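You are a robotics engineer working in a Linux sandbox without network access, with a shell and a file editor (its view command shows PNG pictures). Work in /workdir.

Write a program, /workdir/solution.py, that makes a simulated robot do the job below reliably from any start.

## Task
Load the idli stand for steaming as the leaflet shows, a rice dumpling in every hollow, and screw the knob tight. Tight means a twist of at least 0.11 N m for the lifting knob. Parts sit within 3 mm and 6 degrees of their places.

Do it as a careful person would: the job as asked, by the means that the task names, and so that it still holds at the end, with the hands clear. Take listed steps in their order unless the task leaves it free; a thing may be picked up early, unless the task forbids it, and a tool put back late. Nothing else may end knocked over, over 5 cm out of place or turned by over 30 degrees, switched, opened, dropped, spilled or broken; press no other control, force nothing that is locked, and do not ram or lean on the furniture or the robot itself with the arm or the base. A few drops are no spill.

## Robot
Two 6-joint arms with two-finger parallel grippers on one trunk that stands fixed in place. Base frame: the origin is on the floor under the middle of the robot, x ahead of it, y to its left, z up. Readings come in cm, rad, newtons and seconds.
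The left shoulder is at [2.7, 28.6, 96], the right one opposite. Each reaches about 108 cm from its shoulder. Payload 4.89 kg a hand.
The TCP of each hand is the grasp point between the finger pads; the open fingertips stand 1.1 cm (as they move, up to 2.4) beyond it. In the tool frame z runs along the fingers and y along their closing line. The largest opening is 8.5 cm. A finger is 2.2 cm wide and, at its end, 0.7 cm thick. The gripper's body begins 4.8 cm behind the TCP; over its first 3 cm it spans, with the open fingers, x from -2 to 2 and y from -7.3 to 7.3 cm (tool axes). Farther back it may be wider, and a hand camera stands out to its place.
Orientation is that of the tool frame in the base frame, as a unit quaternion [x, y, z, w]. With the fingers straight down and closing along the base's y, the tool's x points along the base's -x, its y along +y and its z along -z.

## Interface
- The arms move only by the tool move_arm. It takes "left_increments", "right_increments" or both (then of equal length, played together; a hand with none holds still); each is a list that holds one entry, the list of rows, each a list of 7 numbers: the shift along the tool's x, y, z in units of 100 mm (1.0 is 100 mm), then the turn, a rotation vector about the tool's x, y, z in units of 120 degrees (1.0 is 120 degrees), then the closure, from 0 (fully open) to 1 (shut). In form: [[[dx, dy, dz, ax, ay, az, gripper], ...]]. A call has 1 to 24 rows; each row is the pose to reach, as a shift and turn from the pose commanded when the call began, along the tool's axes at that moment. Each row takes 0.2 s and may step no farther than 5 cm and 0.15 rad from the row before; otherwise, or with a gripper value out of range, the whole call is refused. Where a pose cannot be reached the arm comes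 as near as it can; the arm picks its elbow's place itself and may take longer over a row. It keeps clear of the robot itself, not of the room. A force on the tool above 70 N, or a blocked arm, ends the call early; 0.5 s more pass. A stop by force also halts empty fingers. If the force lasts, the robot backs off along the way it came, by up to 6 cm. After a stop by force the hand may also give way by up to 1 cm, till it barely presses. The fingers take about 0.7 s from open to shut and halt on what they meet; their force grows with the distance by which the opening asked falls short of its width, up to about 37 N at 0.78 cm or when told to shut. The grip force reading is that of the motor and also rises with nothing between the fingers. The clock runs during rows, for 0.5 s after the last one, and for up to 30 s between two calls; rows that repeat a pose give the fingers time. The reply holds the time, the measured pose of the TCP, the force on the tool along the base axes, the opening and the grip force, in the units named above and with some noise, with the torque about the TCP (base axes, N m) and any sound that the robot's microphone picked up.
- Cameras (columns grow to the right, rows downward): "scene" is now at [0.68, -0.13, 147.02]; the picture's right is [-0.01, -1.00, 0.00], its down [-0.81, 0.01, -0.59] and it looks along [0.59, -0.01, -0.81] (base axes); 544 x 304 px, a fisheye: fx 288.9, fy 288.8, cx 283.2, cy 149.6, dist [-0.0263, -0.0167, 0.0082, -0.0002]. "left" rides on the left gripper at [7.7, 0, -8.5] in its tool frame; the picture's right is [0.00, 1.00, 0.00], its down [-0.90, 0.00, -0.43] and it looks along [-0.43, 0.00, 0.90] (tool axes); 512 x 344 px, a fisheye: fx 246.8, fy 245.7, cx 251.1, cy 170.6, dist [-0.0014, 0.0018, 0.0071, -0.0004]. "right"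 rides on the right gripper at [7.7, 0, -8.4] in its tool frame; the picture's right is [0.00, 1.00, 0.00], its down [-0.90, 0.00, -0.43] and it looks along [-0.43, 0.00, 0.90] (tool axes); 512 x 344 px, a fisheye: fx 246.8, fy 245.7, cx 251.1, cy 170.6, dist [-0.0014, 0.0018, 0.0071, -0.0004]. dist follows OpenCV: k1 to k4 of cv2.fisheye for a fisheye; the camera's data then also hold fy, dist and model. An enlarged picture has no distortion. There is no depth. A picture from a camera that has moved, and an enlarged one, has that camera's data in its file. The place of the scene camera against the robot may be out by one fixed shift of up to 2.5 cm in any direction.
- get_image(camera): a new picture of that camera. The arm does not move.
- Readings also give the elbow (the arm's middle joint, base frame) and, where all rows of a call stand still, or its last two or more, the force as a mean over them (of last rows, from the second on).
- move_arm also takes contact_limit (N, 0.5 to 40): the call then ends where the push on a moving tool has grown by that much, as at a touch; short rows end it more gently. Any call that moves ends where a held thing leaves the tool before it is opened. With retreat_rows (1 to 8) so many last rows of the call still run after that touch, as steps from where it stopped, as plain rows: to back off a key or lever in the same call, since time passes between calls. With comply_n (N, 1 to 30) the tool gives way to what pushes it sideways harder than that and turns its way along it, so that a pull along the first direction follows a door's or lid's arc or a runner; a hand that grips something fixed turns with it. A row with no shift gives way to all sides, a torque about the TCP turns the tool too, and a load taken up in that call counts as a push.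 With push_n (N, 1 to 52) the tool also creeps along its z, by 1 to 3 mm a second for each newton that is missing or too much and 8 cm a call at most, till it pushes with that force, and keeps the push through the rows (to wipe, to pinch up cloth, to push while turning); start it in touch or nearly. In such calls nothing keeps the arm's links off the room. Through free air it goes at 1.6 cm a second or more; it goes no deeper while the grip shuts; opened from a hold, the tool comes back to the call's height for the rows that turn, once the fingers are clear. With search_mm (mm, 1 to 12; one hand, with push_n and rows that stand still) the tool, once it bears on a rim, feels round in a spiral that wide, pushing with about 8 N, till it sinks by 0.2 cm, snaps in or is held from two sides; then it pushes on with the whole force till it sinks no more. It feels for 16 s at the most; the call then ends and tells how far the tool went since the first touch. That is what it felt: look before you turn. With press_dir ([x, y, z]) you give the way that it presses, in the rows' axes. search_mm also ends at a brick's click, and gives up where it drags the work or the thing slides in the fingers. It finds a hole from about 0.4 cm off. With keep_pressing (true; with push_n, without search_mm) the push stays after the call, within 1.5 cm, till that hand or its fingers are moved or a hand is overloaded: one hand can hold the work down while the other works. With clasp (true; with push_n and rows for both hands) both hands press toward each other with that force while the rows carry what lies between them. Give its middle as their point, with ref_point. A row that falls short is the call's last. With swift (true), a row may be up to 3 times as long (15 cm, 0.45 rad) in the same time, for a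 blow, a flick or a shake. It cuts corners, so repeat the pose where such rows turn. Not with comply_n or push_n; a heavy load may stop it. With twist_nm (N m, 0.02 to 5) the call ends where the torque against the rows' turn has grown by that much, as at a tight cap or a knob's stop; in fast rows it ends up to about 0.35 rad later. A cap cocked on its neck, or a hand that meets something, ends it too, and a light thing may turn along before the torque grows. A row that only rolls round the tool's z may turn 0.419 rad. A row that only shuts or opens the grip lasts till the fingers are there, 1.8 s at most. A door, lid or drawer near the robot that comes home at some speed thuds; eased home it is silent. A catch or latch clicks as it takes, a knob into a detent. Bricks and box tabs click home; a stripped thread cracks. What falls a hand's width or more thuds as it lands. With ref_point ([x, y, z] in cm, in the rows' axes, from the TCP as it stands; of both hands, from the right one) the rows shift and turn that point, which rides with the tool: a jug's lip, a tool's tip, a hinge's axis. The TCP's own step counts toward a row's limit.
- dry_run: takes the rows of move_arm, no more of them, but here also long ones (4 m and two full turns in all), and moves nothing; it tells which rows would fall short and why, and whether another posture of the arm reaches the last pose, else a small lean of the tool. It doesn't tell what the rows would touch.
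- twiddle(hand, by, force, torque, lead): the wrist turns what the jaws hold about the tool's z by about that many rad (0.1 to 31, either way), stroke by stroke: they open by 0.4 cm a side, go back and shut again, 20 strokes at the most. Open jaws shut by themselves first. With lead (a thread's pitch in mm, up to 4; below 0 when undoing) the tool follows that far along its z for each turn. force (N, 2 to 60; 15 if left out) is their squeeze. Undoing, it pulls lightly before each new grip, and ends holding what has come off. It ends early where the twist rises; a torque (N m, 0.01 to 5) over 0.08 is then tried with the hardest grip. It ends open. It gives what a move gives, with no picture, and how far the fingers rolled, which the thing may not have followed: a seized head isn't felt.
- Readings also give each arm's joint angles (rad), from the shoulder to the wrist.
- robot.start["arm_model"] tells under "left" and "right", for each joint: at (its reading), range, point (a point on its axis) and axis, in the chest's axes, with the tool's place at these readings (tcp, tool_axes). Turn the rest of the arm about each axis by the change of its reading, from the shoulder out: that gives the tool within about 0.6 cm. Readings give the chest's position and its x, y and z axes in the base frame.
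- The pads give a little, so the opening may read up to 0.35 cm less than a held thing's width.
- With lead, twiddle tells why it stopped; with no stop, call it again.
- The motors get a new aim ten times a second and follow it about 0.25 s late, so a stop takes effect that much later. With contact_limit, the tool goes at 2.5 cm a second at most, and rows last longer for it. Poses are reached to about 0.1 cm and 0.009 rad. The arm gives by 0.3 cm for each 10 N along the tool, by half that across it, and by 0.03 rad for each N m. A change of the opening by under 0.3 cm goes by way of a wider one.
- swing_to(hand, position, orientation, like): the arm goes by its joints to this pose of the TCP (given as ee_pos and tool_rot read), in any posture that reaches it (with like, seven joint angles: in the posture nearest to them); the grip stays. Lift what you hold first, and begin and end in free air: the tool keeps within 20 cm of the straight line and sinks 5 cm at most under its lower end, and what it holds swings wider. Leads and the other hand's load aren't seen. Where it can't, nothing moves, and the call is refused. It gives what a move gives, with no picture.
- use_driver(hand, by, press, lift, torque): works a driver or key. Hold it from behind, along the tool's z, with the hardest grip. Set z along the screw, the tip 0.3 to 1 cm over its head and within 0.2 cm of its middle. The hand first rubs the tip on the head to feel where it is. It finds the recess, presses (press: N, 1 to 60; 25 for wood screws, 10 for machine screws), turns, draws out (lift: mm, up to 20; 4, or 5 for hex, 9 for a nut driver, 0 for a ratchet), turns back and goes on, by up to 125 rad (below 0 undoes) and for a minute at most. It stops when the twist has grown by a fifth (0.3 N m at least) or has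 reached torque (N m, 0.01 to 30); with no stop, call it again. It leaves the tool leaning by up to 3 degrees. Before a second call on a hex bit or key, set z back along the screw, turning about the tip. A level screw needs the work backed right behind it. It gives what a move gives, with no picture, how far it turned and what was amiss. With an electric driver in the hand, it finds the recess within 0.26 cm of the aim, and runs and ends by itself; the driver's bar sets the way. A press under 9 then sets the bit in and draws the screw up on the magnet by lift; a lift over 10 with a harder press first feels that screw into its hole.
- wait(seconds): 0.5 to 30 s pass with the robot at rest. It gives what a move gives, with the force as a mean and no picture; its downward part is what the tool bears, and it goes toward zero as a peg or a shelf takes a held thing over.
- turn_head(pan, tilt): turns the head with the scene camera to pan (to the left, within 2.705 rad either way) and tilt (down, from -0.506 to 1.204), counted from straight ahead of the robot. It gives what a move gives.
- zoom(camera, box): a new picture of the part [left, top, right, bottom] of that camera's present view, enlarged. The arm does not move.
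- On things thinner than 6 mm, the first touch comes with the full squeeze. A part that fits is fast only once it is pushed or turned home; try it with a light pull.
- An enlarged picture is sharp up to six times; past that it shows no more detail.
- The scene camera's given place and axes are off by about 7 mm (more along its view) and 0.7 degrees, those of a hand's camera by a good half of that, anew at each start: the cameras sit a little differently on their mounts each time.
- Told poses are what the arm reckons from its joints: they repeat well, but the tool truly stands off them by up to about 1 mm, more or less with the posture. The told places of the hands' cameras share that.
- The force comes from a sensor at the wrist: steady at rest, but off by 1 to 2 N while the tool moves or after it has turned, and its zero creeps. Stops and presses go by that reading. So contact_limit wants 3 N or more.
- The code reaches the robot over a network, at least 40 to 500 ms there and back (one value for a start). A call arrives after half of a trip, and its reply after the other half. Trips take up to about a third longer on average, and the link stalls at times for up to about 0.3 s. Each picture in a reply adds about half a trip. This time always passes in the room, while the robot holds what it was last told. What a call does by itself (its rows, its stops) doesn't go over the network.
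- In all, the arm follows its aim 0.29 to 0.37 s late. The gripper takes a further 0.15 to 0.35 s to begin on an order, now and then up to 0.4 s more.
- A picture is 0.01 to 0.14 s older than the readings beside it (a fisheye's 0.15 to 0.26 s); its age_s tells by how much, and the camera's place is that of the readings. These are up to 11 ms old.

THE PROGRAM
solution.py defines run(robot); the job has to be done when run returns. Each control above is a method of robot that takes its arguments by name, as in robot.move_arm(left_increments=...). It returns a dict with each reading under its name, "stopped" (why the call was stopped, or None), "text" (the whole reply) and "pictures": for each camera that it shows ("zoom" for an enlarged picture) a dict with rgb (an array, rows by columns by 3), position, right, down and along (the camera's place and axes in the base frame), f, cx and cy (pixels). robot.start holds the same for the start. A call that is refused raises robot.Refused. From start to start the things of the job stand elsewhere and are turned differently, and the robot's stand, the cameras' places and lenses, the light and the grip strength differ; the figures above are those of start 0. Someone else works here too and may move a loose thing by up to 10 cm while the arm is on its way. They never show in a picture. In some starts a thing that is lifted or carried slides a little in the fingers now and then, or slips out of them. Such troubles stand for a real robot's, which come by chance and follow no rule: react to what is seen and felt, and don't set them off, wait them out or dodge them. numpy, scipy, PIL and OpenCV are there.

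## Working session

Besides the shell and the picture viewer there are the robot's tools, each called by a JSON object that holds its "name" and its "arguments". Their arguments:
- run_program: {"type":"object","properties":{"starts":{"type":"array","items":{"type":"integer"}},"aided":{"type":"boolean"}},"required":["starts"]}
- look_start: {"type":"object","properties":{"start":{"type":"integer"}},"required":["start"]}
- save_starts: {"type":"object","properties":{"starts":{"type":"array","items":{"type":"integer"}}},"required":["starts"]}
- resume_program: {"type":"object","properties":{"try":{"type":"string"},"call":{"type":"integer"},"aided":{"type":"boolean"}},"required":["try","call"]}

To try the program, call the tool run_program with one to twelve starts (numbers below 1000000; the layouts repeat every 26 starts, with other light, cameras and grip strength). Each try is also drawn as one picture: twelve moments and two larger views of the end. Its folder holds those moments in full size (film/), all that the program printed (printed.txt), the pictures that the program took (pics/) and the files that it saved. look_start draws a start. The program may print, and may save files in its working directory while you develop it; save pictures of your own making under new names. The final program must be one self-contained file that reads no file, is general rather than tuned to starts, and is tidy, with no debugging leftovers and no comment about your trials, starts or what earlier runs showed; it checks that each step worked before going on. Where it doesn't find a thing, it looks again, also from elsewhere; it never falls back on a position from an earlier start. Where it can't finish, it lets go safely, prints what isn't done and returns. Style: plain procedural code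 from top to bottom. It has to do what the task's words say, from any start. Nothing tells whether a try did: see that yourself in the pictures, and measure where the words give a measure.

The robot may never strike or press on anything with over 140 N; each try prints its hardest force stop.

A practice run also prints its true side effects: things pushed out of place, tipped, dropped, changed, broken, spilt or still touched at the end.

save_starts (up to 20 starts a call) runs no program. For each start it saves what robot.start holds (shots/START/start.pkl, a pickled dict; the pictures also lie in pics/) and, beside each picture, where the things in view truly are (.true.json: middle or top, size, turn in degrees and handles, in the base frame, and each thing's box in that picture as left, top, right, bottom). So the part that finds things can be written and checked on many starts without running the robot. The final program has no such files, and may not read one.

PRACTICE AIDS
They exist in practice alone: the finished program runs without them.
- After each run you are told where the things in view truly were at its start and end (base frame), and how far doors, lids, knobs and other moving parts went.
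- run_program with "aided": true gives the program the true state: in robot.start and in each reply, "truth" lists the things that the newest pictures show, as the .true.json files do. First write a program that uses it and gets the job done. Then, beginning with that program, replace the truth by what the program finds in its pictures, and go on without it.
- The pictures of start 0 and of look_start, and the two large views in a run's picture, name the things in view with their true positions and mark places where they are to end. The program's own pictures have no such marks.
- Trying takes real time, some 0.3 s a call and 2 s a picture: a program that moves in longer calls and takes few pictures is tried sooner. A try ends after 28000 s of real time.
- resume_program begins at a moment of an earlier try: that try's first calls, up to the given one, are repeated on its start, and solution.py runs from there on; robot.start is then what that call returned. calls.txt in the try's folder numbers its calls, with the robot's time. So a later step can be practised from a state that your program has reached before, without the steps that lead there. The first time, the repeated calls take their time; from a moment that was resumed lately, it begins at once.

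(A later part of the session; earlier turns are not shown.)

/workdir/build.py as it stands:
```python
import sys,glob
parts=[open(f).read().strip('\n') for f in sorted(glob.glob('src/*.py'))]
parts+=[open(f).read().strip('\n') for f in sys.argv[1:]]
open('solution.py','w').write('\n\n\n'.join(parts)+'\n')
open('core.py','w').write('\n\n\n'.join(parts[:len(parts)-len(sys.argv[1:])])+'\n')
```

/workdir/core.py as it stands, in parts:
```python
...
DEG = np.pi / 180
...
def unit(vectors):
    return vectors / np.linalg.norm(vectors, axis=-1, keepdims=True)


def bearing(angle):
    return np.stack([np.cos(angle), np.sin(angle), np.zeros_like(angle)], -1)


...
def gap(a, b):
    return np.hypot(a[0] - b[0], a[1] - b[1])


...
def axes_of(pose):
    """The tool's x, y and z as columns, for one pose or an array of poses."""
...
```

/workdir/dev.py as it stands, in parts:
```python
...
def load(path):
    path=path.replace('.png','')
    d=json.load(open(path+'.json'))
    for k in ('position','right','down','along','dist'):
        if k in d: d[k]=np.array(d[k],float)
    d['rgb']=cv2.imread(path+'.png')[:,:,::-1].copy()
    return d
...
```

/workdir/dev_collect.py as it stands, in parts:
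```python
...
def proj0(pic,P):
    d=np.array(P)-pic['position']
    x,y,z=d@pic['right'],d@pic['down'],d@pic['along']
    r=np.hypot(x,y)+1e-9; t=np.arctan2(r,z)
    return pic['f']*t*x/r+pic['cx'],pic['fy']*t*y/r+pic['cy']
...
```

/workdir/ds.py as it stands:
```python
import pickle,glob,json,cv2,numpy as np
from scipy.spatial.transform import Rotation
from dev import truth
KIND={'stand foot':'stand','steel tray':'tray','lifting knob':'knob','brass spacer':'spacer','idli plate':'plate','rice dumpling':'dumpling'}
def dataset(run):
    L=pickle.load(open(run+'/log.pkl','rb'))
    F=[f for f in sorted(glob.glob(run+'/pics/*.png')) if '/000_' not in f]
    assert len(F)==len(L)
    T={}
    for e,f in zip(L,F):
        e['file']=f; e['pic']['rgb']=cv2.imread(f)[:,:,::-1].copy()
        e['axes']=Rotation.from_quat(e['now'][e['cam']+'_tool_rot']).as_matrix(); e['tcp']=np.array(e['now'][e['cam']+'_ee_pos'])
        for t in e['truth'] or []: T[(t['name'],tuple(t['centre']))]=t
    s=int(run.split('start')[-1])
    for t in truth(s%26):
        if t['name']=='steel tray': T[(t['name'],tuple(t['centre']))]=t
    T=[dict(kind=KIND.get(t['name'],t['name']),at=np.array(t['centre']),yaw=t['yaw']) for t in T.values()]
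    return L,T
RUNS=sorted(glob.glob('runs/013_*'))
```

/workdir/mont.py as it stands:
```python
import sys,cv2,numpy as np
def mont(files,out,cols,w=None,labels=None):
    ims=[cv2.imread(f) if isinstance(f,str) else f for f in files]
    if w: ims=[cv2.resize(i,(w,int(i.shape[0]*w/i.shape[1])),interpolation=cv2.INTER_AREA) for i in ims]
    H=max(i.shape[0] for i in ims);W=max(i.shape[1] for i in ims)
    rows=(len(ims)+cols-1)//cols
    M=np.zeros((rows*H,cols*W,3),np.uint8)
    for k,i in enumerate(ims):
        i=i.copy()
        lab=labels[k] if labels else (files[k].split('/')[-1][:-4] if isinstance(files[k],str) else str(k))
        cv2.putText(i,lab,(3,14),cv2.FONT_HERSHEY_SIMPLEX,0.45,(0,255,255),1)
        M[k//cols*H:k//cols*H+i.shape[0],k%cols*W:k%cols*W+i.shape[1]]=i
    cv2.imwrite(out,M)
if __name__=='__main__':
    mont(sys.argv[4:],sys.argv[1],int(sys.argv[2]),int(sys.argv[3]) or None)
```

View /tmp/m.png

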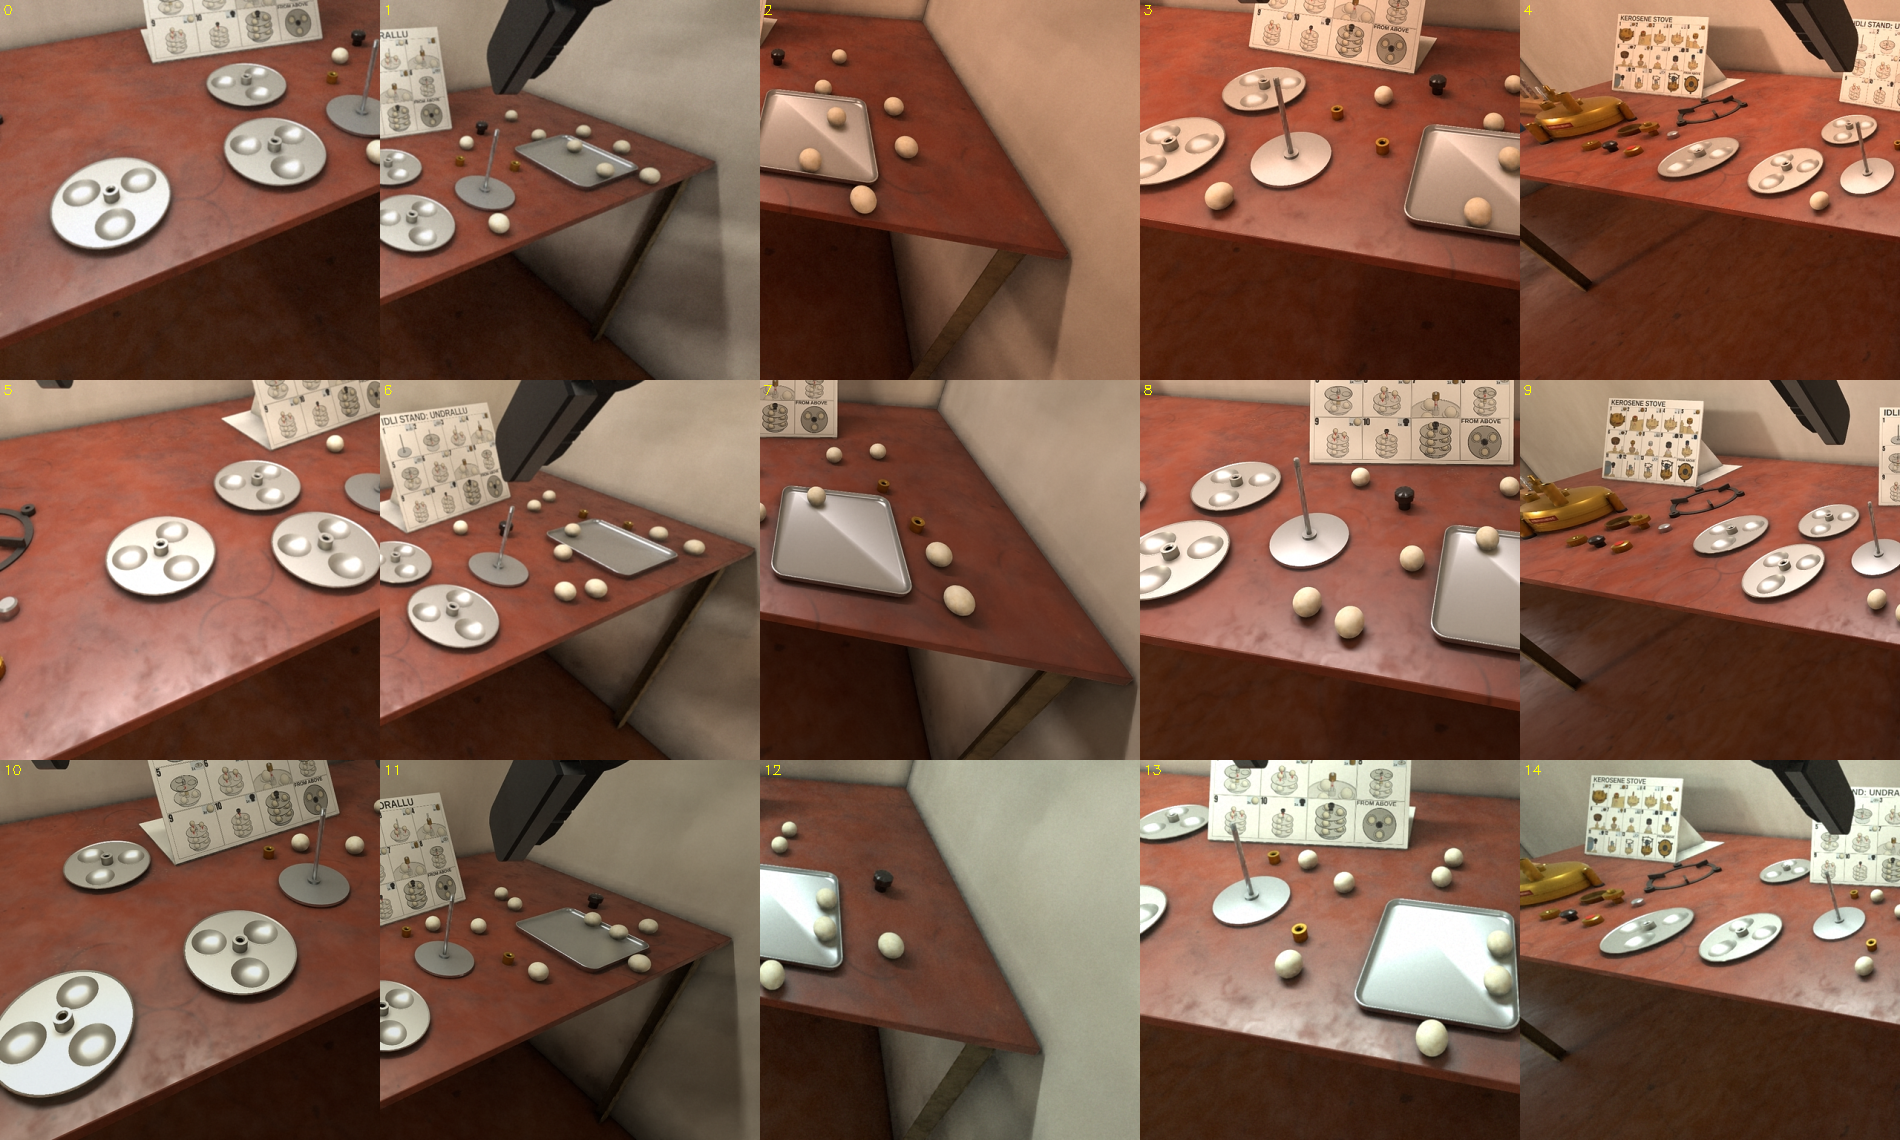

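View /tmp/m2.png

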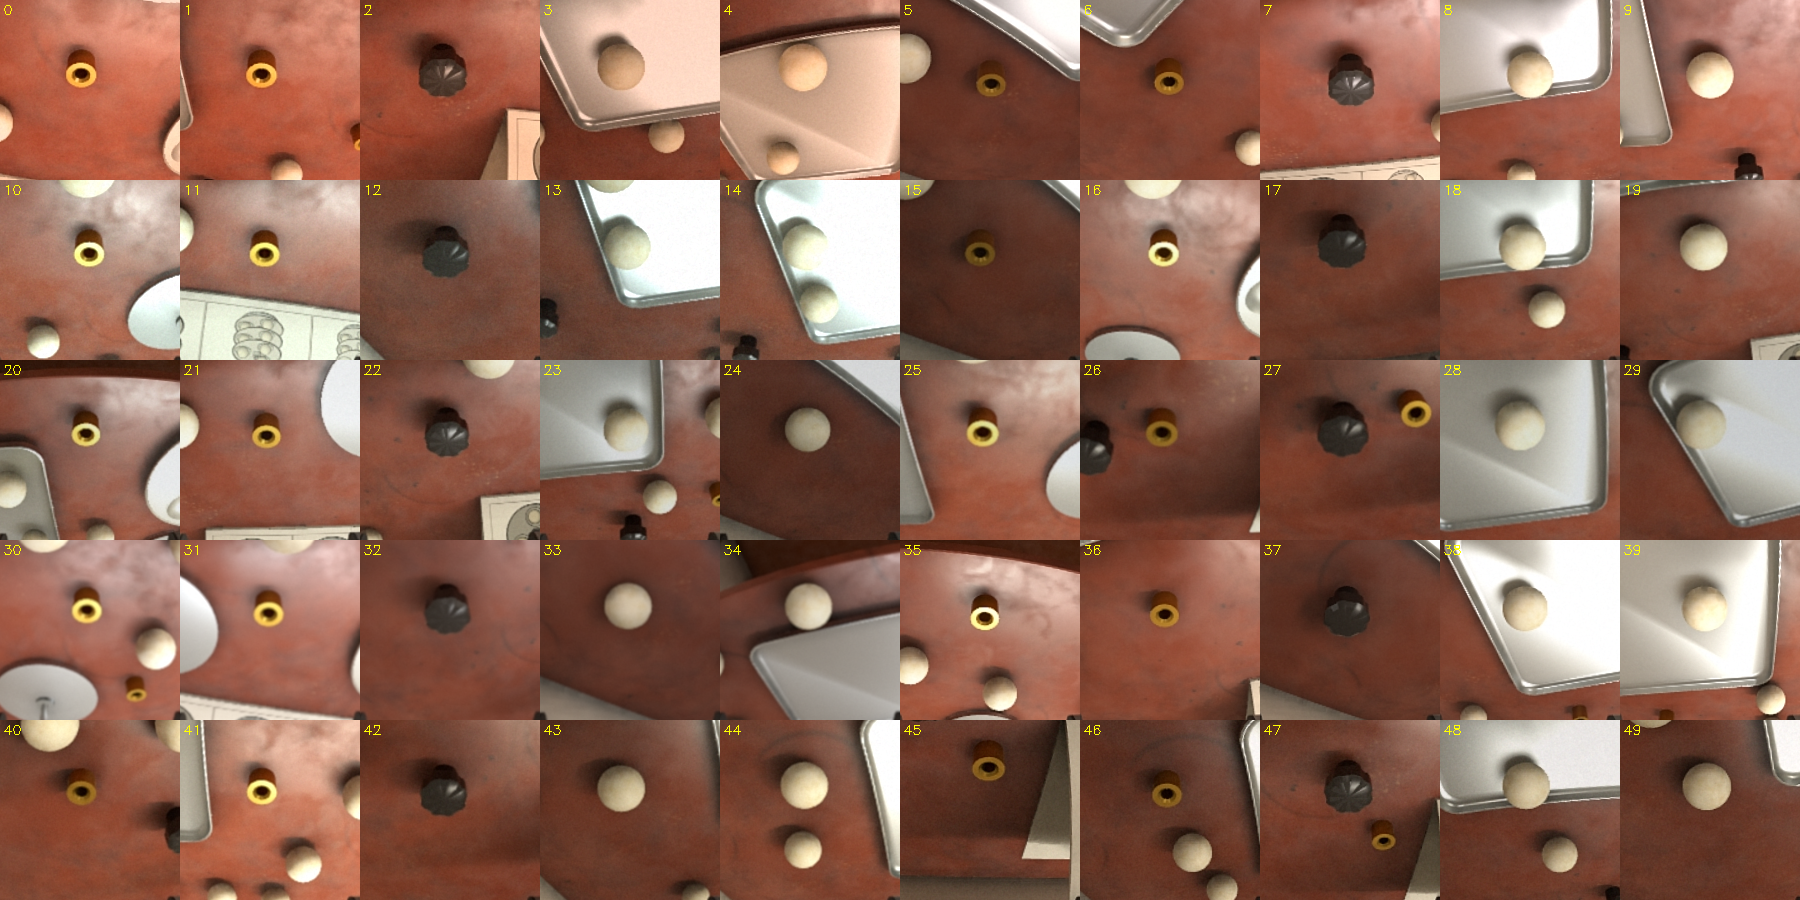

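```bash
cd /workdir && cat > src/c_see.py <<'E'
# ---------------------------------------------------------------- pictures and outlines

def prepared(raw, tool):
    """A picture with its told camera data and the tool's axes at that time."""
    logs = np.log(raw["rgb"].astype(np.float32) + 8)
    return {"told": (np.array(raw["position"]), np.array([raw["right"], raw["down"], raw["along"]]).T),
            "tool": tool, "rgb": raw["rgb"].astype(np.float32), "dist": raw.get("dist"),
            "focal": np.array([raw["f"], raw.get("fy", raw["f"])]), "centre": np.array([raw["cx"], raw["cy"]]),
            "colour": np.dstack([logs[..., 0] - logs[..., 1], logs[..., 1] - logs[..., 2], logs[..., 1]])}


def mounted(pic, mount):
    """The picture with the camera's shift and turn on its mount put right."""
    position, axes = pic["told"]
    pic["position"] = position + pic["tool"] @ mount[:3]
    pic["axes"] = Rotation.from_rotvec(pic["tool"] @ mount[3:]).as_matrix() @ axes
    return pic


def project(pic, points):
    local = (points - pic["position"]) @ pic["axes"]
    aside = np.hypot(local[..., 0], local[..., 1]) + 1e-9
    angle = np.minimum(np.arctan2(aside, local[..., 2]), 1.5)
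    if pic["dist"] is None:
        bent = np.tan(angle)
    else:
        bent = angle * np.polyval([*pic["dist"][::-1], 1], angle ** 2)
    return local[..., :2] * (bent / aside)[..., None] * pic["focal"] + pic["centre"]


def sample(pic, layer, points):
    """The values of a layer of the picture where the points appear; nan outside it."""
    pixels = project(pic, points).astype(np.float32).reshape(-1, 2)
    padded = np.pad(pixels, ((0, -len(pixels) % 512), (0, 0))).reshape(-1, 512, 2)
    values = cv2.remap(pic[layer], padded, None, cv2.INTER_LINEAR, borderValue=[np.nan] * 4)
    return values.reshape(padded.size // 2, -1)[:len(pixels)].reshape(points.shape[:-1] + pic[layer].shape[2:])


def ring(pic, centre, radius, near=0.0, far=0.0, count=48):
    """Points of a level circle, and the ways out of it across the line of sight.

    The halves toward and away from the camera lie higher by near and far, as on the outline of a drum.
    """
    out = bearing(np.linspace(0, 2 * np.pi, count, endpoint=False))
    points = centre + radius * out
    points[:, 2] += np.where(np.sum(out * (pic["position"] - points), 1) > 0, near, far)
    return points, unit(np.cross(points - pic["position"], np.cross([0, 0, 1], out)))


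def edge_offsets(pic, points, ways, reach):
    """For each point, how far along its way the strongest edge lies, and how strong it is."""
    steps = np.linspace(-reach, reach, 33)
    lines = points[:, None] + steps[:, None] * ways[:, None]
    values = np.sqrt(sample(pic, "rgb", lines))
    slope = np.nan_to_num(np.linalg.norm(values[:, 4:] - values[:, :-4], axis=2))
    peak = np.argmax(slope, 1)
    top = np.maximum(slope - 0.7 * slope.max(1, keepdims=True), 0) * (np.abs(np.arange(29) - peak[:, None]) <= 3)
    return top @ steps[2:-2] / (top.sum(1) + 1e-9), slope.max(1)


def solve(design, offsets, weights, tolerance, stiffness=1e-3):
    """Least squares that disregards offsets far from the fit; also gives each one's agreement, 0 to 1."""
    agree = np.ones(len(offsets))
    for width in tolerance * np.array([4, 3, 2, 1.5, 1, 1, 1]):
        weighted = design * (weights * agree)[:, None]
        change = np.linalg.solve(weighted.T @ design + stiffness * np.eye(design.shape[1]), weighted.T @ offsets)
        agree = 1 / (1 + ((offsets - design @ change) / width) ** 2) ** 2
    return change, agree
E
python3 build.py; cat > t_cal.py <<'E'
from core import *
from ds import *
import sys
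def cal(pics,c,R,near,far,free=()):
    mount=np.zeros(6);c=c.copy();grow=0;ex=np.zeros(3)
    for reach in (1.2,0.6,0.4,0.4):
        A=[];b=[];w=[]
        for p in pics:
            mounted(p,mount)
            X,N=ring(p,c,R+grow,near+ex[0],far+ex[1])
            t,s=edge_offsets(p,X,N,reach)
            out=unit((X-c)*[1,1,0]);isn=(np.sum(out*(p['position']-X),1)>0)
            cols=[-N@p['tool'],-np.cross(X-p['position'],N)@p['tool']/20,N[:,:2],np.sum(N*out,1)[:,None],(N[:,2]*isn*('near' in free))[:,None],(N[:,2]*~isn*('far' in free))[:,None]]
            A.append(np.hstack(cols));b.append(t);w.append(np.minimum(s/1.5,1))
        A=np.vstack(A);b=np.concatenate(b);w=np.concatenate(w)
        d,ag=solve(A,b,w,reach/4,0.003)
        mount+=d[:6]/[1,1,1,20,20,20];c[:2]+=d[6:8];grow+=d[8];ex[:2]+=d[9:11]
    res=(b-A@d)
    return mount,c,grow,ex,np.sqrt(np.sum(res**2*ag*w)/np.sum(ag*w)),ag.mean()
if __name__=='__main__':
  for r in RUNS:
    L,T=dataset(r)
    for h,k,R,near,far in(('right','stand',6,0.2,0.3),('left','plate',7.8,1.15,1.2)):
        P=[prepared(e['pic'],e['axes']) for e in L if e['tag']=='calib' and e['cam']==h]
        t=min([t for t in T if t['kind']==k],key=lambda t:gap(t['at'],[68,15]))
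        c=np.array([*t['at'][:2],74.])
        m,c2,g,ex,rms,ag=cal(P,c,R,near,far,sys.argv[1:])
        print(r[-7:],h.ljust(5),np.round(m[:3],2),np.round(m[3:]/DEG,2),'err',np.round(c2-c,2)[:2],'grow %.3f'%g,np.round(ex[:2],2),'rms %.3f ag %.2f'%(rms,ag))
E
python3 t_cal.py; python3 t_cal.py near
```

```text
start26 right [-0.13  0.2  -0.17] [0.   0.27 0.13] err [ 0.29 -0.1 ] grow 0.241 [0. 0.] rms 0.037 ag 0.73
start26 left  [ 0.13  0.24 -0.3 ] [-0.12  0.58 -0.07] err [0.02 0.03] grow 0.058 [0. 0.] rms 0.042 ag 0.65
start29 right [ 0.96 -0.41 -0.63] [-0.09 -0.39 -0.02] err [0.02 0.15] grow 0.250 [0. 0.] rms 0.036 ag 0.75
start29 left  [-0.4   0.11  0.2 ] [-0.3   0.38 -0.38] err [-0.16  0.01] grow 0.035 [0. 0.] rms 0.047 ag 0.60
start32 right [ 0.12  0.04 -0.65] [0.03 0.1  0.21] err [0.11 0.02] grow 0.275 [0. 0.] rms 0.037 ag 0.73
start32 left  [-0.13  0.06 -0.08] [-0.06 -0.15 -0.27] err [-0.1   0.06] grow 0.034 [0. 0.] rms 0.047 ag 0.59
start33 right [ 0.19  0.16 -0.7 ] [-0.15 -0.07  0.19] err [-0.15 -0.02] grow 0.257 [0. 0.] rms 0.034 ag 0.78
start33 left  [ 0.13 -0.12  0.34] [-0.03  0.14  0.16] err [-0.26 -0.02] grow -0.061 [0. 0.] rms 0.050 ag 0.56
start39 right [ 0.47  0.03 -1.61] [0.09 0.06 0.54] err [-0.03 -0.12] grow 0.256 [0. 0.] rms 0.034 ag 0.77
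start39 left  [-0.35  0.22 -0.  ] [-0.56  0.21  0.07] err [-0.11 -0.08] grow 0.015 [0. 0.] rms 0.044 ag 0.64
start40 right [-0.2   0.24  0.4 ] [-0.08  0.27 -0.15] err [0.08 0.07] grow 0.246 [0. 0.] rms 0.032 ag 0.78
start40 left  [ 0.02 -0.36 -0.86] [-0.11  0.64 -0.47] err [-0.02  0.  ] grow -0.014 [0. 0.] rms 0.046 ag 0.60
start43 right [-0.08 -0.24 -1.2 ] [-0.11  0.55  0.13] err [-0.03  0.16] grow 0.275 [0. 0.] rms 0.033 ag 0.78
start43 left  [ 0.45  0.15 -0.11] [-0.24  0.06  0.17] err [-0.03  0.01] grow 0.145 [0. 0.] rms 0.035 ag 0.75
start47 right [ 0.47  0.14 -1.15] [ 0.28 -0.32 -0.26] err [-0.   -0.16] grow 0.239 [0. 0.] rms 0.036 ag 0.74
start47 left  [-0.09  0.05  0.45] [-0.36  0.24  0.06] err [-0.15  0.  ] grow -0.008 [0. 0.] rms 0.045 ag 0.63
start48 right [ 0.3   0.29 -0.5 ] [ 0.34 -0.36 -0.25] err [-0.13  0.1 ] grow 0.209 [0. 0.] rms 0.031 ag 0.78
start48 left  [ 0.15 -0.31 -0.58] [-0.12  0.19 -0.46] err [-0.17  0.08] grow -0.033 [0. 0.] rms 0.041 ag 0.64
start51 right [ 0.08  0.02 -0.52] [ 0.15 -0.16 -0.25] err [-0.05  0.15] grow 0.274 [0. 0.] rms 0.040 ag 0.70
start51 left  [ 0.45  0.06 -0.91] [-0.21 -0.3  -0.02] err [-0.16  0.08] grow 0.011 [0. 0.] rms 0.045 ag 0.62
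start26 right [-0.23  0.19 -0.1 ] [-0.01  0.32  0.08] err [ 0.29 -0.1 ] grow 0.243 [0.25 0.  ] rms 0.034 ag 0.76
start26 left  [ 0.19  0.26 -0.4 ] [-0.07  0.56 -0.13] err [0.02 0.03] grow 0.065 [-0.12  0.  ] rms 0.042 ag 0.65
start29 right [ 0.84 -0.38 -0.54] [-0.03 -0.31 -0.04] err [0.02 0.14] grow 0.249 [0.22 0.  ] rms 0.032 ag 0.78
start29 left  [-0.31  0.11  0.14] [-0.29  0.31 -0.42] err [-0.16  0.  ] grow 0.034 [-0.23  0.  ] rms 0.044 ag 0.64
start32 right [ 0.07  0.03 -0.58] [0.04 0.09 0.15] err [0.12 0.03] grow 0.282 [0.16 0.  ] rms 0.034 ag 0.77
start32 left  [-0.03  0.   -0.13] [-0.15 -0.24 -0.35] err [-0.11  0.07] grow 0.040 [-0.18  0.  ] rms 0.046 ag 0.60
start33 right [ 0.12  0.15 -0.65] [-0.18 -0.02  0.18] err [-0.15 -0.02] grow 0.262 [0.16 0.  ] rms 0.033 ag 0.79
start33 left  [ 0.2  -0.13  0.35] [-0.05  0.05  0.2 ] err [-0.25 -0.02] grow -0.071 [-0.17  0.  ] rms 0.050 ag 0.56
start39 right [ 0.33  0.01 -1.54] [0.08 0.19 0.5 ] err [-0.03 -0.12] grow 0.258 [0.22 0.  ] rms 0.030 ag 0.81
start39 left  [-0.31  0.23 -0.02] [-0.52  0.18  0.07] err [-0.11 -0.07] grow 0.012 [-0.09  0.  ] rms 0.044 ag 0.65
start40 right [-0.26  0.26  0.45] [-0.03  0.32 -0.16] err [0.08 0.07] grow 0.246 [0.11 0.  ] rms 0.030 ag 0.80
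start40 left  [ 0.1  -0.38 -0.99] [-0.13  0.61 -0.53] err [-0.01  0.  ] grow 0.008 [-0.17  0.  ] rms 0.045 ag 0.61
start43 right [-0.14 -0.27 -1.08] [-0.18  0.53  0.15] err [-0.04  0.16] grow 0.270 [0.19 0.  ] rms 0.030 ag 0.81
start43 left  [ 0.53  0.14 -0.14] [-0.24 -0.02  0.16] err [-0.02  0.01] grow 0.149 [-0.13  0.  ] rms 0.034 ag 0.76
start47 right [ 0.38  0.1  -1.1 ] [ 0.21 -0.25 -0.27] err [-0.   -0.16] grow 0.241 [0.16 0.  ] rms 0.034 ag 0.77
start47 left  [-0.06  0.1   0.39] [-0.27  0.25  0.05] err [-0.15  0.  ] grow 0.001 [-0.1  0. ] rms 0.043 ag 0.64
start48 right [ 0.16  0.3  -0.5 ] [ 0.35 -0.19 -0.23] err [-0.14  0.11] grow 0.214 [0.13 0.  ] rms 0.029 ag 0.81
start48 left  [ 0.19 -0.34 -0.66] [-0.17  0.2  -0.43] err [-0.17  0.08] grow -0.022 [-0.1  0. ] rms 0.041 ag 0.64
start51 right [ 0.03 -0.01 -0.44] [ 0.08 -0.18 -0.2 ] err [-0.05  0.15] grow 0.280 [0.24 0.  ] rms 0.038 ag 0.73
start51 left  [ 0.54 -0.01 -1.02] [-0.3  -0.33 -0.11] err [-0.14  0.08] grow 0.024 [-0.18  0.  ] rms 0.046 ag 0.61
```

```bash
cd /workdir && cat > t_bundle.py <<'E'
from core import *
from ds import *
import sys
FOC='foc' in sys.argv
def sphere(pic,c,r,count=24):
    d=unit(c-pic['position']);u=unit(np.cross(d,[0,0,1]));v=np.cross(u,d)
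    a=np.linspace(0,2*np.pi,count,endpoint=False)[:,None]
    N=np.cos(a)*u+np.sin(a)*v
    return c+r*N,N
D=[]
for r in RUNS:
    L,T=dataset(r)
    for h in('left','right'):
        D.append(dict(r=r,h=h,T=T,P=[prepared(e['pic'],e['axes']) for e in L if e['cam']==h and e['tag']!='rest'],m=np.zeros(11)))
    for d in D[-2:]:
        for p in d['P']: p['f0']=p['focal'].copy(); del p['colour']
G=dict(stand=np.array([6.2,0.3,0.3]),plate=np.array([7.8,1.0,1.2]),dumpling=np.array([1.75,0,0]))
K=list(G)
for reach in (1.2,0.7,0.5,0.4,0.4):
    n=11*len(D)+9;H=np.zeros((n,n));g=np.zeros(n)
    for i,d in enumerate(D):
        A=[];b=[];w=[]
        for p in d['P']:
            mounted(p,d['m'][:6]);p['focal']=p['f0']*(1+d['m'][6])
            for t in d['T']:
                if t['kind'] not in G: continue
                q=G[t['kind']];k=K.index(t['kind'])
                c=t['at'].astype(float)+[*d['m'][7:9],0]
                if np.linalg.norm(c-p['position'])>(75 if p['dist'] is None else 42) or t['kind']=='dumpling' and c[2]>75.9: continue
                if t['kind']=='dumpling':
                    c[2]=75.66+q[1];X,N=sphere(p,c,q[0]);gc=np.stack([np.ones(len(X)),N[:,2],0*N[:,2]],1)
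                else:
                    c[2]=74;X,N=ring(p,c,*q);out=unit((X-c)*[1,1,0]);isn=(np.sum(out*(p['position']-X),1)>0)
                    gc=np.stack([np.sum(N*out,1),N[:,2]*isn,N[:,2]*~isn],1)
                o,s=edge_offsets(p,X,N,reach)
                uv=project(p,X);ok=(s>0.3)&((uv[:,1]<205)|(p['dist'] is None))
                ray=X-p['position'];dist=np.linalg.norm(ray,axis=1);ang=np.arccos(ray@p['axes'][:,2]/dist)
                rad=unit(ray/dist[:,None]*np.cos(ang)[:,None]-p['axes'][:,2])
                a=np.zeros((len(X),20))
                a[:,:3]=-N@p['tool'];a[:,3:6]=-np.cross(ray,N)@p['tool']/20
                a[:,6]=np.sum(rad*N,1)*ang*dist/20*FOC;a[:,7:9]=N[:,:2];a[:,9]=dist/30;a[:,11+3*k:14+3*k]=gc
                A.append(a[ok]);b.append(o[ok]-d['m'][9]*dist[ok]/30);w.append((np.minimum(s/1.5,1)*(25/dist)**2)[ok])
        A=np.vstack(A);b=np.concatenate(b);w=np.concatenate(w)
        x,ag=solve(A,b,w,reach/4,0.01)
        d['rms']=np.sqrt(np.sum((b-A@x)**2*ag*w)/np.sum(ag*w))
        idx=list(range(11*i,11*i+11))+list(range(n-9,n));W=A*(w*ag)[:,None]
        H[np.ix_(idx,idx)]+=W.T@A;g[idx]+=W.T@b
    x=np.linalg.solve(H+1e-3*np.eye(n),g)
    for i,d in enumerate(D): d['m']+=x[11*i:11*i+11]/[1,1,1,20,20,20,20,1,1,1,1]
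    for k,kk in enumerate(K): G[kk]=G[kk]+x[n-9+3*k:n-6+3*k or None]
for d in D:
    m=d['m'];print(d['r'][-2:],d['h'].ljust(5),np.round(m[:3],2),np.round(m[3:6]/DEG,2),'f %.4f'%m[6],np.round(m[7:10],2),'rms %.3f'%d['rms'])
print(G)
pickle.dump({(d['r'],d['h']):d['m'] for d in D},open('mounts%s.pkl'%('_f' if FOC else ''),'wb'))
E
python3 t_bundle.py; python3 t_bundle.py foc
```

```text
26 left  [nan nan nan] [nan nan nan] f nan [nan nan nan] rms nan
26 right [nan nan nan] [nan nan nan] f nan [nan nan nan] rms nan
29 left  [nan nan nan] [nan nan nan] f nan [nan nan nan] rms nan
29 right [nan nan nan] [nan nan nan] f nan [nan nan nan] rms nan
32 left  [nan nan nan] [nan nan nan] f nan [nan nan nan] rms nan
32 right [nan nan nan] [nan nan nan] f nan [nan nan nan] rms nan
33 left  [nan nan nan] [nan nan nan] f nan [nan nan nan] rms nan
33 right [nan nan nan] [nan nan nan] f nan [nan nan nan] rms nan
39 left  [nan nan nan] [nan nan nan] f nan [nan nan nan] rms nan
39 right [nan nan nan] [nan nan nan] f nan [nan nan nan] rms nan
40 left  [nan nan nan] [nan nan nan] f nan [nan nan nan] rms nan
40 right [nan nan nan] [nan nan nan] f nan [nan nan nan] rms nan
43 left  [nan nan nan] [nan nan nan] f nan [nan nan nan] rms nan
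43 right [nan nan nan] [nan nan nan] f nan [nan nan nan] rms nan
47 left  [nan nan nan] [nan nan nan] f nan [nan nan nan] rms nan
47 right [nan nan nan] [nan nan nan] f nan [nan nan nan] rms nan
48 left  [nan nan nan] [nan nan nan] f nan [nan nan nan] rms nan
48 right [nan nan nan] [nan nan nan] f nan [nan nan nan] rms nan
51 left  [nan nan nan] [nan nan nan] f nan [nan nan nan] rms nan
51 right [nan nan nan] [nan nan nan] f nan [nan nan nan] rms nan
{'stand': array([nan, nan, nan]), 'plate': array([nan, nan, nan]), 'dumpling': array([nan, nan, nan])}
26 left  [nan nan nan] [nan nan nan] f nan [nan nan nan] rms nan
26 right [nan nan nan] [nan nan nan] f nan [nan nan nan] rms nan
29 left  [nan nan nan] [nan nan nan] f nan [nan nan nan] rms nan
29 right [nan nan nan] [nan nan nan] f nan [nan nan nan] rms nan
32 left  [nan nan nan] [nan nan nan] f nan [nan nan nan] rms nan
32 right [nan nan nan] [nan nan nan] f nan [nan nan nan] rms nan
33 left  [nan nan nan] [nan nan nan] f nan [nan nan nan] rms nan
33 right [nan nan nan] [nan nan nan] f nan [nan nan nan] rms nan
39 left  [nan nan nan] [nan nan nan] f nan [nan nan nan] rms nan
39 right [nan nan nan] [nan nan nan] f nan [nan nan nan] rms nan
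40 left  [nan nan nan] [nan nan nan] f nan [nan nan nan] rms nan
40 right [nan nan nan] [nan nan nan] f nan [nan nan nan] rms nan
43 left  [nan nan nan] [nan nan nan] f nan [nan nan nan] rms nan
43 right [nan nan nan] [nan nan nan] f nan [nan nan nan] rms nan
47 left  [nan nan nan] [nan nan nan] f nan [nan nan nan] rms nan
47 right [nan nan nan] [nan nan nan] f nan [nan nan nan] rms nan
48 left  [nan nan nan] [nan nan nan] f nan [nan nan nan] rms nan
48 right [nan nan nan] [nan nan nan] f nan [nan nan nan] rms nan
51 left  [nan nan nan] [nan nan nan] f nan [nan nan nan] rms nan
51 right [nan nan nan] [nan nan nan] f nan [nan nan nan] rms nan
{'stand': array([nan, nan, nan]), 'plate': array([nan, nan, nan]), 'dumpling': array([nan, nan, nan])}/workdir/t_bundle.py:37: RuntimeWarning: invalid value encountered in arccos
  ray=X-p['position'];dist=np.linalg.norm(ray,axis=1);ang=np.arccos(ray@p['axes'][:,2]/dist)
/workdir/t_bundle.py:45: RuntimeWarning: invalid value encountered in scalar divide
  d['rms']=np.sqrt(np.sum((b-A@x)**2*ag*w)/np.sum(ag*w))
/workdir/t_bundle.py:37: RuntimeWarning: invalid value encountered in arccos
  ray=X-p['position'];dist=np.linalg.norm(ray,axis=1);ang=np.arccos(ray@p['axes'][:,2]/dist)
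/workdir/t_bundle.py:45: RuntimeWarning: invalid value encountered in scalar divide
  d['rms']=np.sqrt(np.sum((b-A@x)**2*ag*w)/np.sum(ag*w))
```

```bash
cd /workdir && sed -i "s|ang=np.arccos(ray@p\['axes'\]\[:,2\]/dist)|ang=np.arccos(np.clip(ray@p['axes'][:,2]/dist,-1,0.99999))|" t_bundle.py && python3 t_bundle.py 2>&1 | tail -22; python3 t_bundle.py foc 2>&1 | tail -22; cat runs/013_start26/pics/005_zoom.json runs/013_start26/pics/004_left.json | tr -d ' \n'
```

```text
26 left  [ 0.07  0.42 -0.04] [ 0.18  0.31 -0.09] f 0.0000 [0.06 0.04 0.01] rms 0.040
26 right [-0.56  0.19  0.38] [0.04 0.16 0.03] f 0.0000 [ 0.24 -0.07  0.  ] rms 0.034
29 left  [-0.56  0.44  0.32] [0.16 0.35 0.03] f 0.0000 [-0.13  0.05  0.  ] rms 0.042
29 right [ 0.37 -0.37 -0.12] [-0.01 -0.26  0.08] f 0.0000 [-0.01  0.12 -0.  ] rms 0.034
32 left  [-0.36  0.26  0.09] [ 0.1  -0.08  0.19] f 0.0000 [-0.08  0.1  -0.01] rms 0.042
32 right [-0.35 -0.09 -0.1 ] [-0.08  0.1   0.01] f 0.0000 [0.1  0.03 0.01] rms 0.034
33 left  [0.02 0.1  0.23] [0.25 0.14 0.37] f 0.0000 [-0.17  0.04 -0.01] rms 0.046
33 right [-0.26  0.2  -0.06] [-0.02 -0.16  0.18] f 0.0000 [-0.16  0.01  0.01] rms 0.032
39 left  [-0.33  0.43 -0.06] [-0.17 -0.03  0.1 ] f 0.0000 [-0.12 -0.09  0.01] rms 0.042
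39 right [ 0.02 -0.07 -0.94] [-0.03 -0.05  0.48] f 0.0000 [-0.05 -0.12  0.01] rms 0.034
40 left  [-0.1  -0.1  -0.78] [ 0.2   0.58 -0.05] f 0.0000 [ 0.01  0.03 -0.01] rms 0.040
40 right [-0.68  0.3   0.92] [ 0.08  0.26 -0.12] f 0.0000 [0.09 0.06 0.01] rms 0.032
43 left  [0.24 0.36 0.03] [0.12 0.1  0.36] f 0.0000 [-0.03  0.02  0.04] rms 0.035
43 right [-0.38 -0.22 -0.54] [-0.05  0.18  0.13] f 0.0000 [0.01 0.14 0.03] rms 0.035
47 left  [-0.32  0.17  0.51] [-0.1   0.37 -0.04] f 0.0000 [-0.14 -0.   -0.03] rms 0.039
47 right [-0.09  0.11 -0.64] [ 0.31 -0.19 -0.38] f 0.0000 [-0.01 -0.13  0.  ] rms 0.033
48 left  [ 0.14 -0.09 -0.48] [ 0.15 -0.1  -0.1 ] f 0.0000 [-0.12  0.1  -0.02] rms 0.042
48 right [-0.23  0.32 -0.16] [ 0.38 -0.26 -0.11] f 0.0000 [-0.13  0.09  0.01] rms 0.032
51 left  [ 0.38  0.15 -0.8 ] [-0.05 -0.47  0.02] f 0.0000 [-0.11  0.1   0.  ] rms 0.043
51 right [-0.45 -0.05  0.17] [ 0.07 -0.17 -0.31] f 0.0000 [-0.06  0.16 -0.  ] rms 0.034
{'stand': array([6.03686268, 0.83559188, 0.85424976]), 'plate': array([7.72810986, 1.20844061, 1.51332043]), 'dumpling': array([1.78475388, 0.05048938, 0.        ])}
26 left  [0.04 0.41 0.04] [ 0.17  0.29 -0.1 ] f -0.0025 [0.06 0.05 0.01] rms 0.040
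26 right [-0.56  0.19  0.38] [0.04 0.16 0.03] f 0.0001 [ 0.24 -0.07  0.  ] rms 0.034
29 left  [-0.6   0.43  0.41] [0.14 0.34 0.03] f -0.0022 [-0.13  0.06  0.  ] rms 0.041
29 right [ 0.37 -0.37 -0.1 ] [-0.01 -0.26  0.08] f -0.0008 [-0.01  0.12 -0.  ] rms 0.033
32 left  [-0.4   0.25  0.24] [ 0.08 -0.11  0.18] f -0.0042 [-0.09  0.1  -0.01] rms 0.042
32 right [-0.36 -0.09 -0.1 ] [-0.08  0.1   0.01] f -0.0001 [0.1  0.03 0.01] rms 0.034
33 left  [0.04 0.1  0.17] [0.24 0.15 0.38] f 0.0015 [-0.17  0.04 -0.01] rms 0.046
33 right [-0.25  0.2  -0.11] [-0.02 -0.15  0.19] f 0.0018 [-0.16  0.01  0.01] rms 0.032
39 left  [-0.35  0.42  0.01] [-0.2  -0.04  0.11] f -0.0025 [-0.12 -0.09  0.02] rms 0.042
39 right [ 0.   -0.07 -0.9 ] [-0.03 -0.07  0.48] f -0.0014 [-0.05 -0.13  0.01] rms 0.034
40 left  [-0.03 -0.08 -1.04] [ 0.22  0.65 -0.05] f 0.0068 [ 0.    0.04 -0.01] rms 0.039
40 right [-0.67  0.3   0.9 ] [ 0.07  0.27 -0.12] f 0.0008 [0.09 0.06 0.01] rms 0.032
43 left  [0.2  0.35 0.15] [0.1  0.08 0.35] f -0.0033 [-0.03  0.02  0.04] rms 0.034
43 right [-0.39 -0.21 -0.52] [-0.05  0.17  0.13] f -0.0007 [0.01 0.14 0.03] rms 0.035
47 left  [-0.3   0.18  0.46] [-0.08  0.36 -0.03] f 0.0014 [-0.14 -0.   -0.03] rms 0.039
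47 right [-0.09  0.11 -0.64] [ 0.31 -0.19 -0.38] f 0.0002 [-0.01 -0.13  0.  ] rms 0.033
48 left  [ 0.18 -0.09 -0.61] [ 0.15 -0.07 -0.1 ] f 0.0036 [-0.11  0.1  -0.02] rms 0.042
48 right [-0.21  0.33 -0.22] [ 0.38 -0.24 -0.11] f 0.0018 [-0.13  0.1   0.01] rms 0.031
51 left  [ 0.29  0.12 -0.5 ] [-0.1  -0.54  0.02] f -0.0083 [-0.11  0.1   0.  ] rms 0.042
51 right [-0.44 -0.05  0.14] [ 0.06 -0.16 -0.31] f 0.0009 [-0.06  0.16 -0.  ] rms 0.034
{'stand': array([6.03700605, 0.83488445, 0.85505677]), 'plate': array([7.72728895, 1.206721  , 1.51521586]), 'dumpling': array([1.78495153, 0.05106891, 0.        ])}
{"position":[35.88,34.62,116.46],"right":[0.4208,0.9071,0.006],"down":[0.4431,-0.2112,0.8713],"along":[0.7916,-0.364,-0.4907],"f":544.7,"cx":219.8,"cy":412.7,"age_s":0.232}{"position":[35.88,34.62,116.46],"right":[0.4208,0.9071,0.006],"down":[0.4431,-0.2112,0.8713],"along":[0.7916,-0.364,-0.4907],"f":246.8,"cx":251.1,"cy":170.6,"fy":245.7,"dist":[-0.0014,0.0018,0.0071,-0.0004],"model":"fisheye","age_s":0.236}
```

```bash
cd /workdir && cat > t_cal2.py <<'E'
from t_cal import *
M=pickle.load(open('mounts.pkl','rb'))
for sel in ([0,1,2,3,4,5],[0,1,4,5],[1,2,3,4],[0,1,2,3,4]):
  E=[]
  for r in RUNS:
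    L,T=dataset(r)
    for h,k,R,near,far in(('right','stand',6.04,0.84,0.85),('left','plate',7.73,1.21,1.51)):
        P=[prepared(e['pic'],e['axes']) for e in L if e['tag']=='calib' and e['cam']==h]
        P=[P[i] for i in sel]
        t=min([t for t in T if t['kind']==k],key=lambda t:gap(t['at'],[68,15]))
        c=np.array([*t['at'][:2],74.])
        m,c2,g,ex,rms,ag=cal(P,c,R,near,far,sys.argv[1:])
        d=m-M[r,h][:6]
        # error of a point seen 11 cm under the TCP, lean 25, on its known plane
        ax=axes_of(np.array([0,0,0,0,25*DEG]));ray=np.array([0,0,-11.])-ax@[7.7,0,-8.5]
        e=ax@d[:3]+np.cross(ax@d[3:],ray);e=e-ray*e[2]/ray[2]
        E.append(e[:2])
        if len(sel)==6: print(r[-7:],h.ljust(5),np.round(d[:3],2),np.round(d[3:]/DEG,2),'grow %.3f'%g,'rms %.3f ag %.2f'%(rms,ag),'point err',np.round(e[:2],2))
  E=np.array(E);print(sel,np.round(E[::2].mean(0),3),np.round(E[::2].std(0),3),np.round(E[1::2].mean(0),3),np.round(E[1::2].std(0),3))
E
python3 t_cal2.py
```

```text
start26 right [ 0.1  -0.05 -0.05] [-0.11 -0.15  0.05] grow 0.021 rms 0.029 ag 0.81 point err [-0.05 -0.01]
start26 left  [-0.04 -0.21 -0.1 ] [-0.33  0.13 -0.09] grow 0.001 rms 0.041 ag 0.66 point err [ 0.01 -0.1 ]
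start29 right [ 0.14 -0.02  0.03] [-0.08 -0.26 -0.1 ] grow 0.019 rms 0.030 ag 0.81 point err [-0.07  0.01]
start29 left  [ 0.05 -0.32  0.11] [-0.41 -0.14 -0.45] grow -0.037 rms 0.044 ag 0.64 point err [-0.03 -0.16]
start32 right [0.06 0.04 0.09] [-0.01 -0.19  0.09] grow 0.028 rms 0.034 ag 0.76 point err [-0.01  0.04]
start32 left  [ 0.11 -0.24  0.08] [-0.24 -0.22 -0.47] grow -0.044 rms 0.045 ag 0.62 point err [-0.05 -0.14]
start33 right [ 0.1  -0.03 -0.05] [-0.13 -0.17  0.02] grow 0.025 rms 0.029 ag 0.83 point err [-0.04  0.01]
start33 left  [ 0.01 -0.22  0.42] [-0.28 -0.25 -0.28] grow -0.143 rms 0.050 ag 0.56 point err [ 0.   -0.12]
start39 right [ 0.05  0.09 -0.06] [ 0.11 -0.06  0.04] grow 0.018 rms 0.028 ag 0.83 point err [-0.02  0.05]
start39 left  [-0.07 -0.19  0.29] [-0.36 -0.02 -0.03] grow -0.051 rms 0.043 ag 0.66 point err [ 0.03 -0.08]
start40 right [ 0.08 -0.04  0.04] [-0.1  -0.18 -0.03] grow 0.010 rms 0.030 ag 0.81 point err [-0.04 -0.  ]
start40 left  [ 0.05 -0.31  0.18] [-0.42 -0.19 -0.41] grow -0.073 rms 0.044 ag 0.61 point err [-0.03 -0.16]
start43 right [ 0.   -0.03 -0.03] [-0.09  0.02  0.02] grow 0.042 rms 0.028 ag 0.83 point err [-0.01 -0.  ]
start43 left  [ 0.14 -0.26  0.08] [-0.41 -0.27 -0.25] grow 0.082 rms 0.035 ag 0.76 point err [-0.08 -0.11]
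start47 right [ 0.15 -0.01  0.08] [-0.1  -0.31  0.11] grow 0.005 rms 0.032 ag 0.79 point err [-0.07  0.02]
start47 left  [ 0.14 -0.08  0.15] [-0.18 -0.32  0.08] grow -0.069 rms 0.039 ag 0.69 point err [-0.07 -0.02]
start48 right [-0.02 -0.05 -0.01] [-0.09  0.03 -0.19] grow 0.011 rms 0.027 ag 0.82 point err [ 0.01 -0.01]
start48 left  [-0.06 -0.3   0.11] [-0.4   0.07 -0.39] grow -0.088 rms 0.040 ag 0.66 point err [ 0.02 -0.15]
start51 right [ 0.2   0.04 -0.15] [ 0.02 -0.26  0.11] grow 0.047 rms 0.033 ag 0.78 point err [-0.1   0.03]
start51 left  [-0.01 -0.2   0.07] [-0.34 -0.02 -0.13] grow -0.039 rms 0.043 ag 0.64 point err [ 0.   -0.08]
[0, 1, 2, 3, 4, 5] [-0.04   0.012] [0.033 0.022] [-0.018 -0.112] [0.036 0.041]
[0, 1, 4, 5] [-0.002  0.011] [0.036 0.028] [-0.045 -0.136] [0.036 0.044]
[1, 2, 3, 4] [-0.    -0.011] [0.043 0.037] [-0.04  -0.254] [0.094 0.16 ]
[0, 1, 2, 3, 4] [ 0.021 -0.019] [0.046 0.024] [-0.008 -0.201] [0.045 0.083]
```

```bash
cd /workdir && python3 - <<'E'
from core import *
from ds import *
from mont import mont
M=pickle.load(open('mounts.pkl','rb'))
ims=[]
for r,i,k in (('runs/013_start32',1,'plate'),('runs/013_start29',5,'stand'),('runs/013_start32',13,'plate'),('runs/013_start26',7,'stand')):
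    L,T=dataset(r);e=L[i];p=mounted(prepared(e['pic'],e['axes']),M[r,e['cam']][:6])
    t=min([t for t in T if t['kind']==k],key=lambda t:np.linalg.norm(t['at']-p['position']))
    c=np.array([*(t['at'][:2]+M[r,e['cam']][7:9]),74.])
    X,N=ring(p,c,*((7.73,1.21,1.51) if k=='plate' else (6.04,.84,.85)))
    uv=project(p,X);lo=uv.min(0)-12;hi=uv.max(0)+12;s=760/(hi-lo).max()
    A=np.array([[s,0,-lo[0]*s],[0,s,-lo[1]*s]])
    im=cv2.warpAffine(e['pic']['rgb'][:,:,::-1],A,(760,560),flags=cv2.INTER_CUBIC)
    for q in uv: cv2.circle(im,tuple(np.round((q-lo)*s).astype(int)),2,(0,255,0),-1)
    ims.append(im[::-1,::-1].copy())
mont(ims,'/tmp/m.png',2)
E
```

```text
(no output)
```

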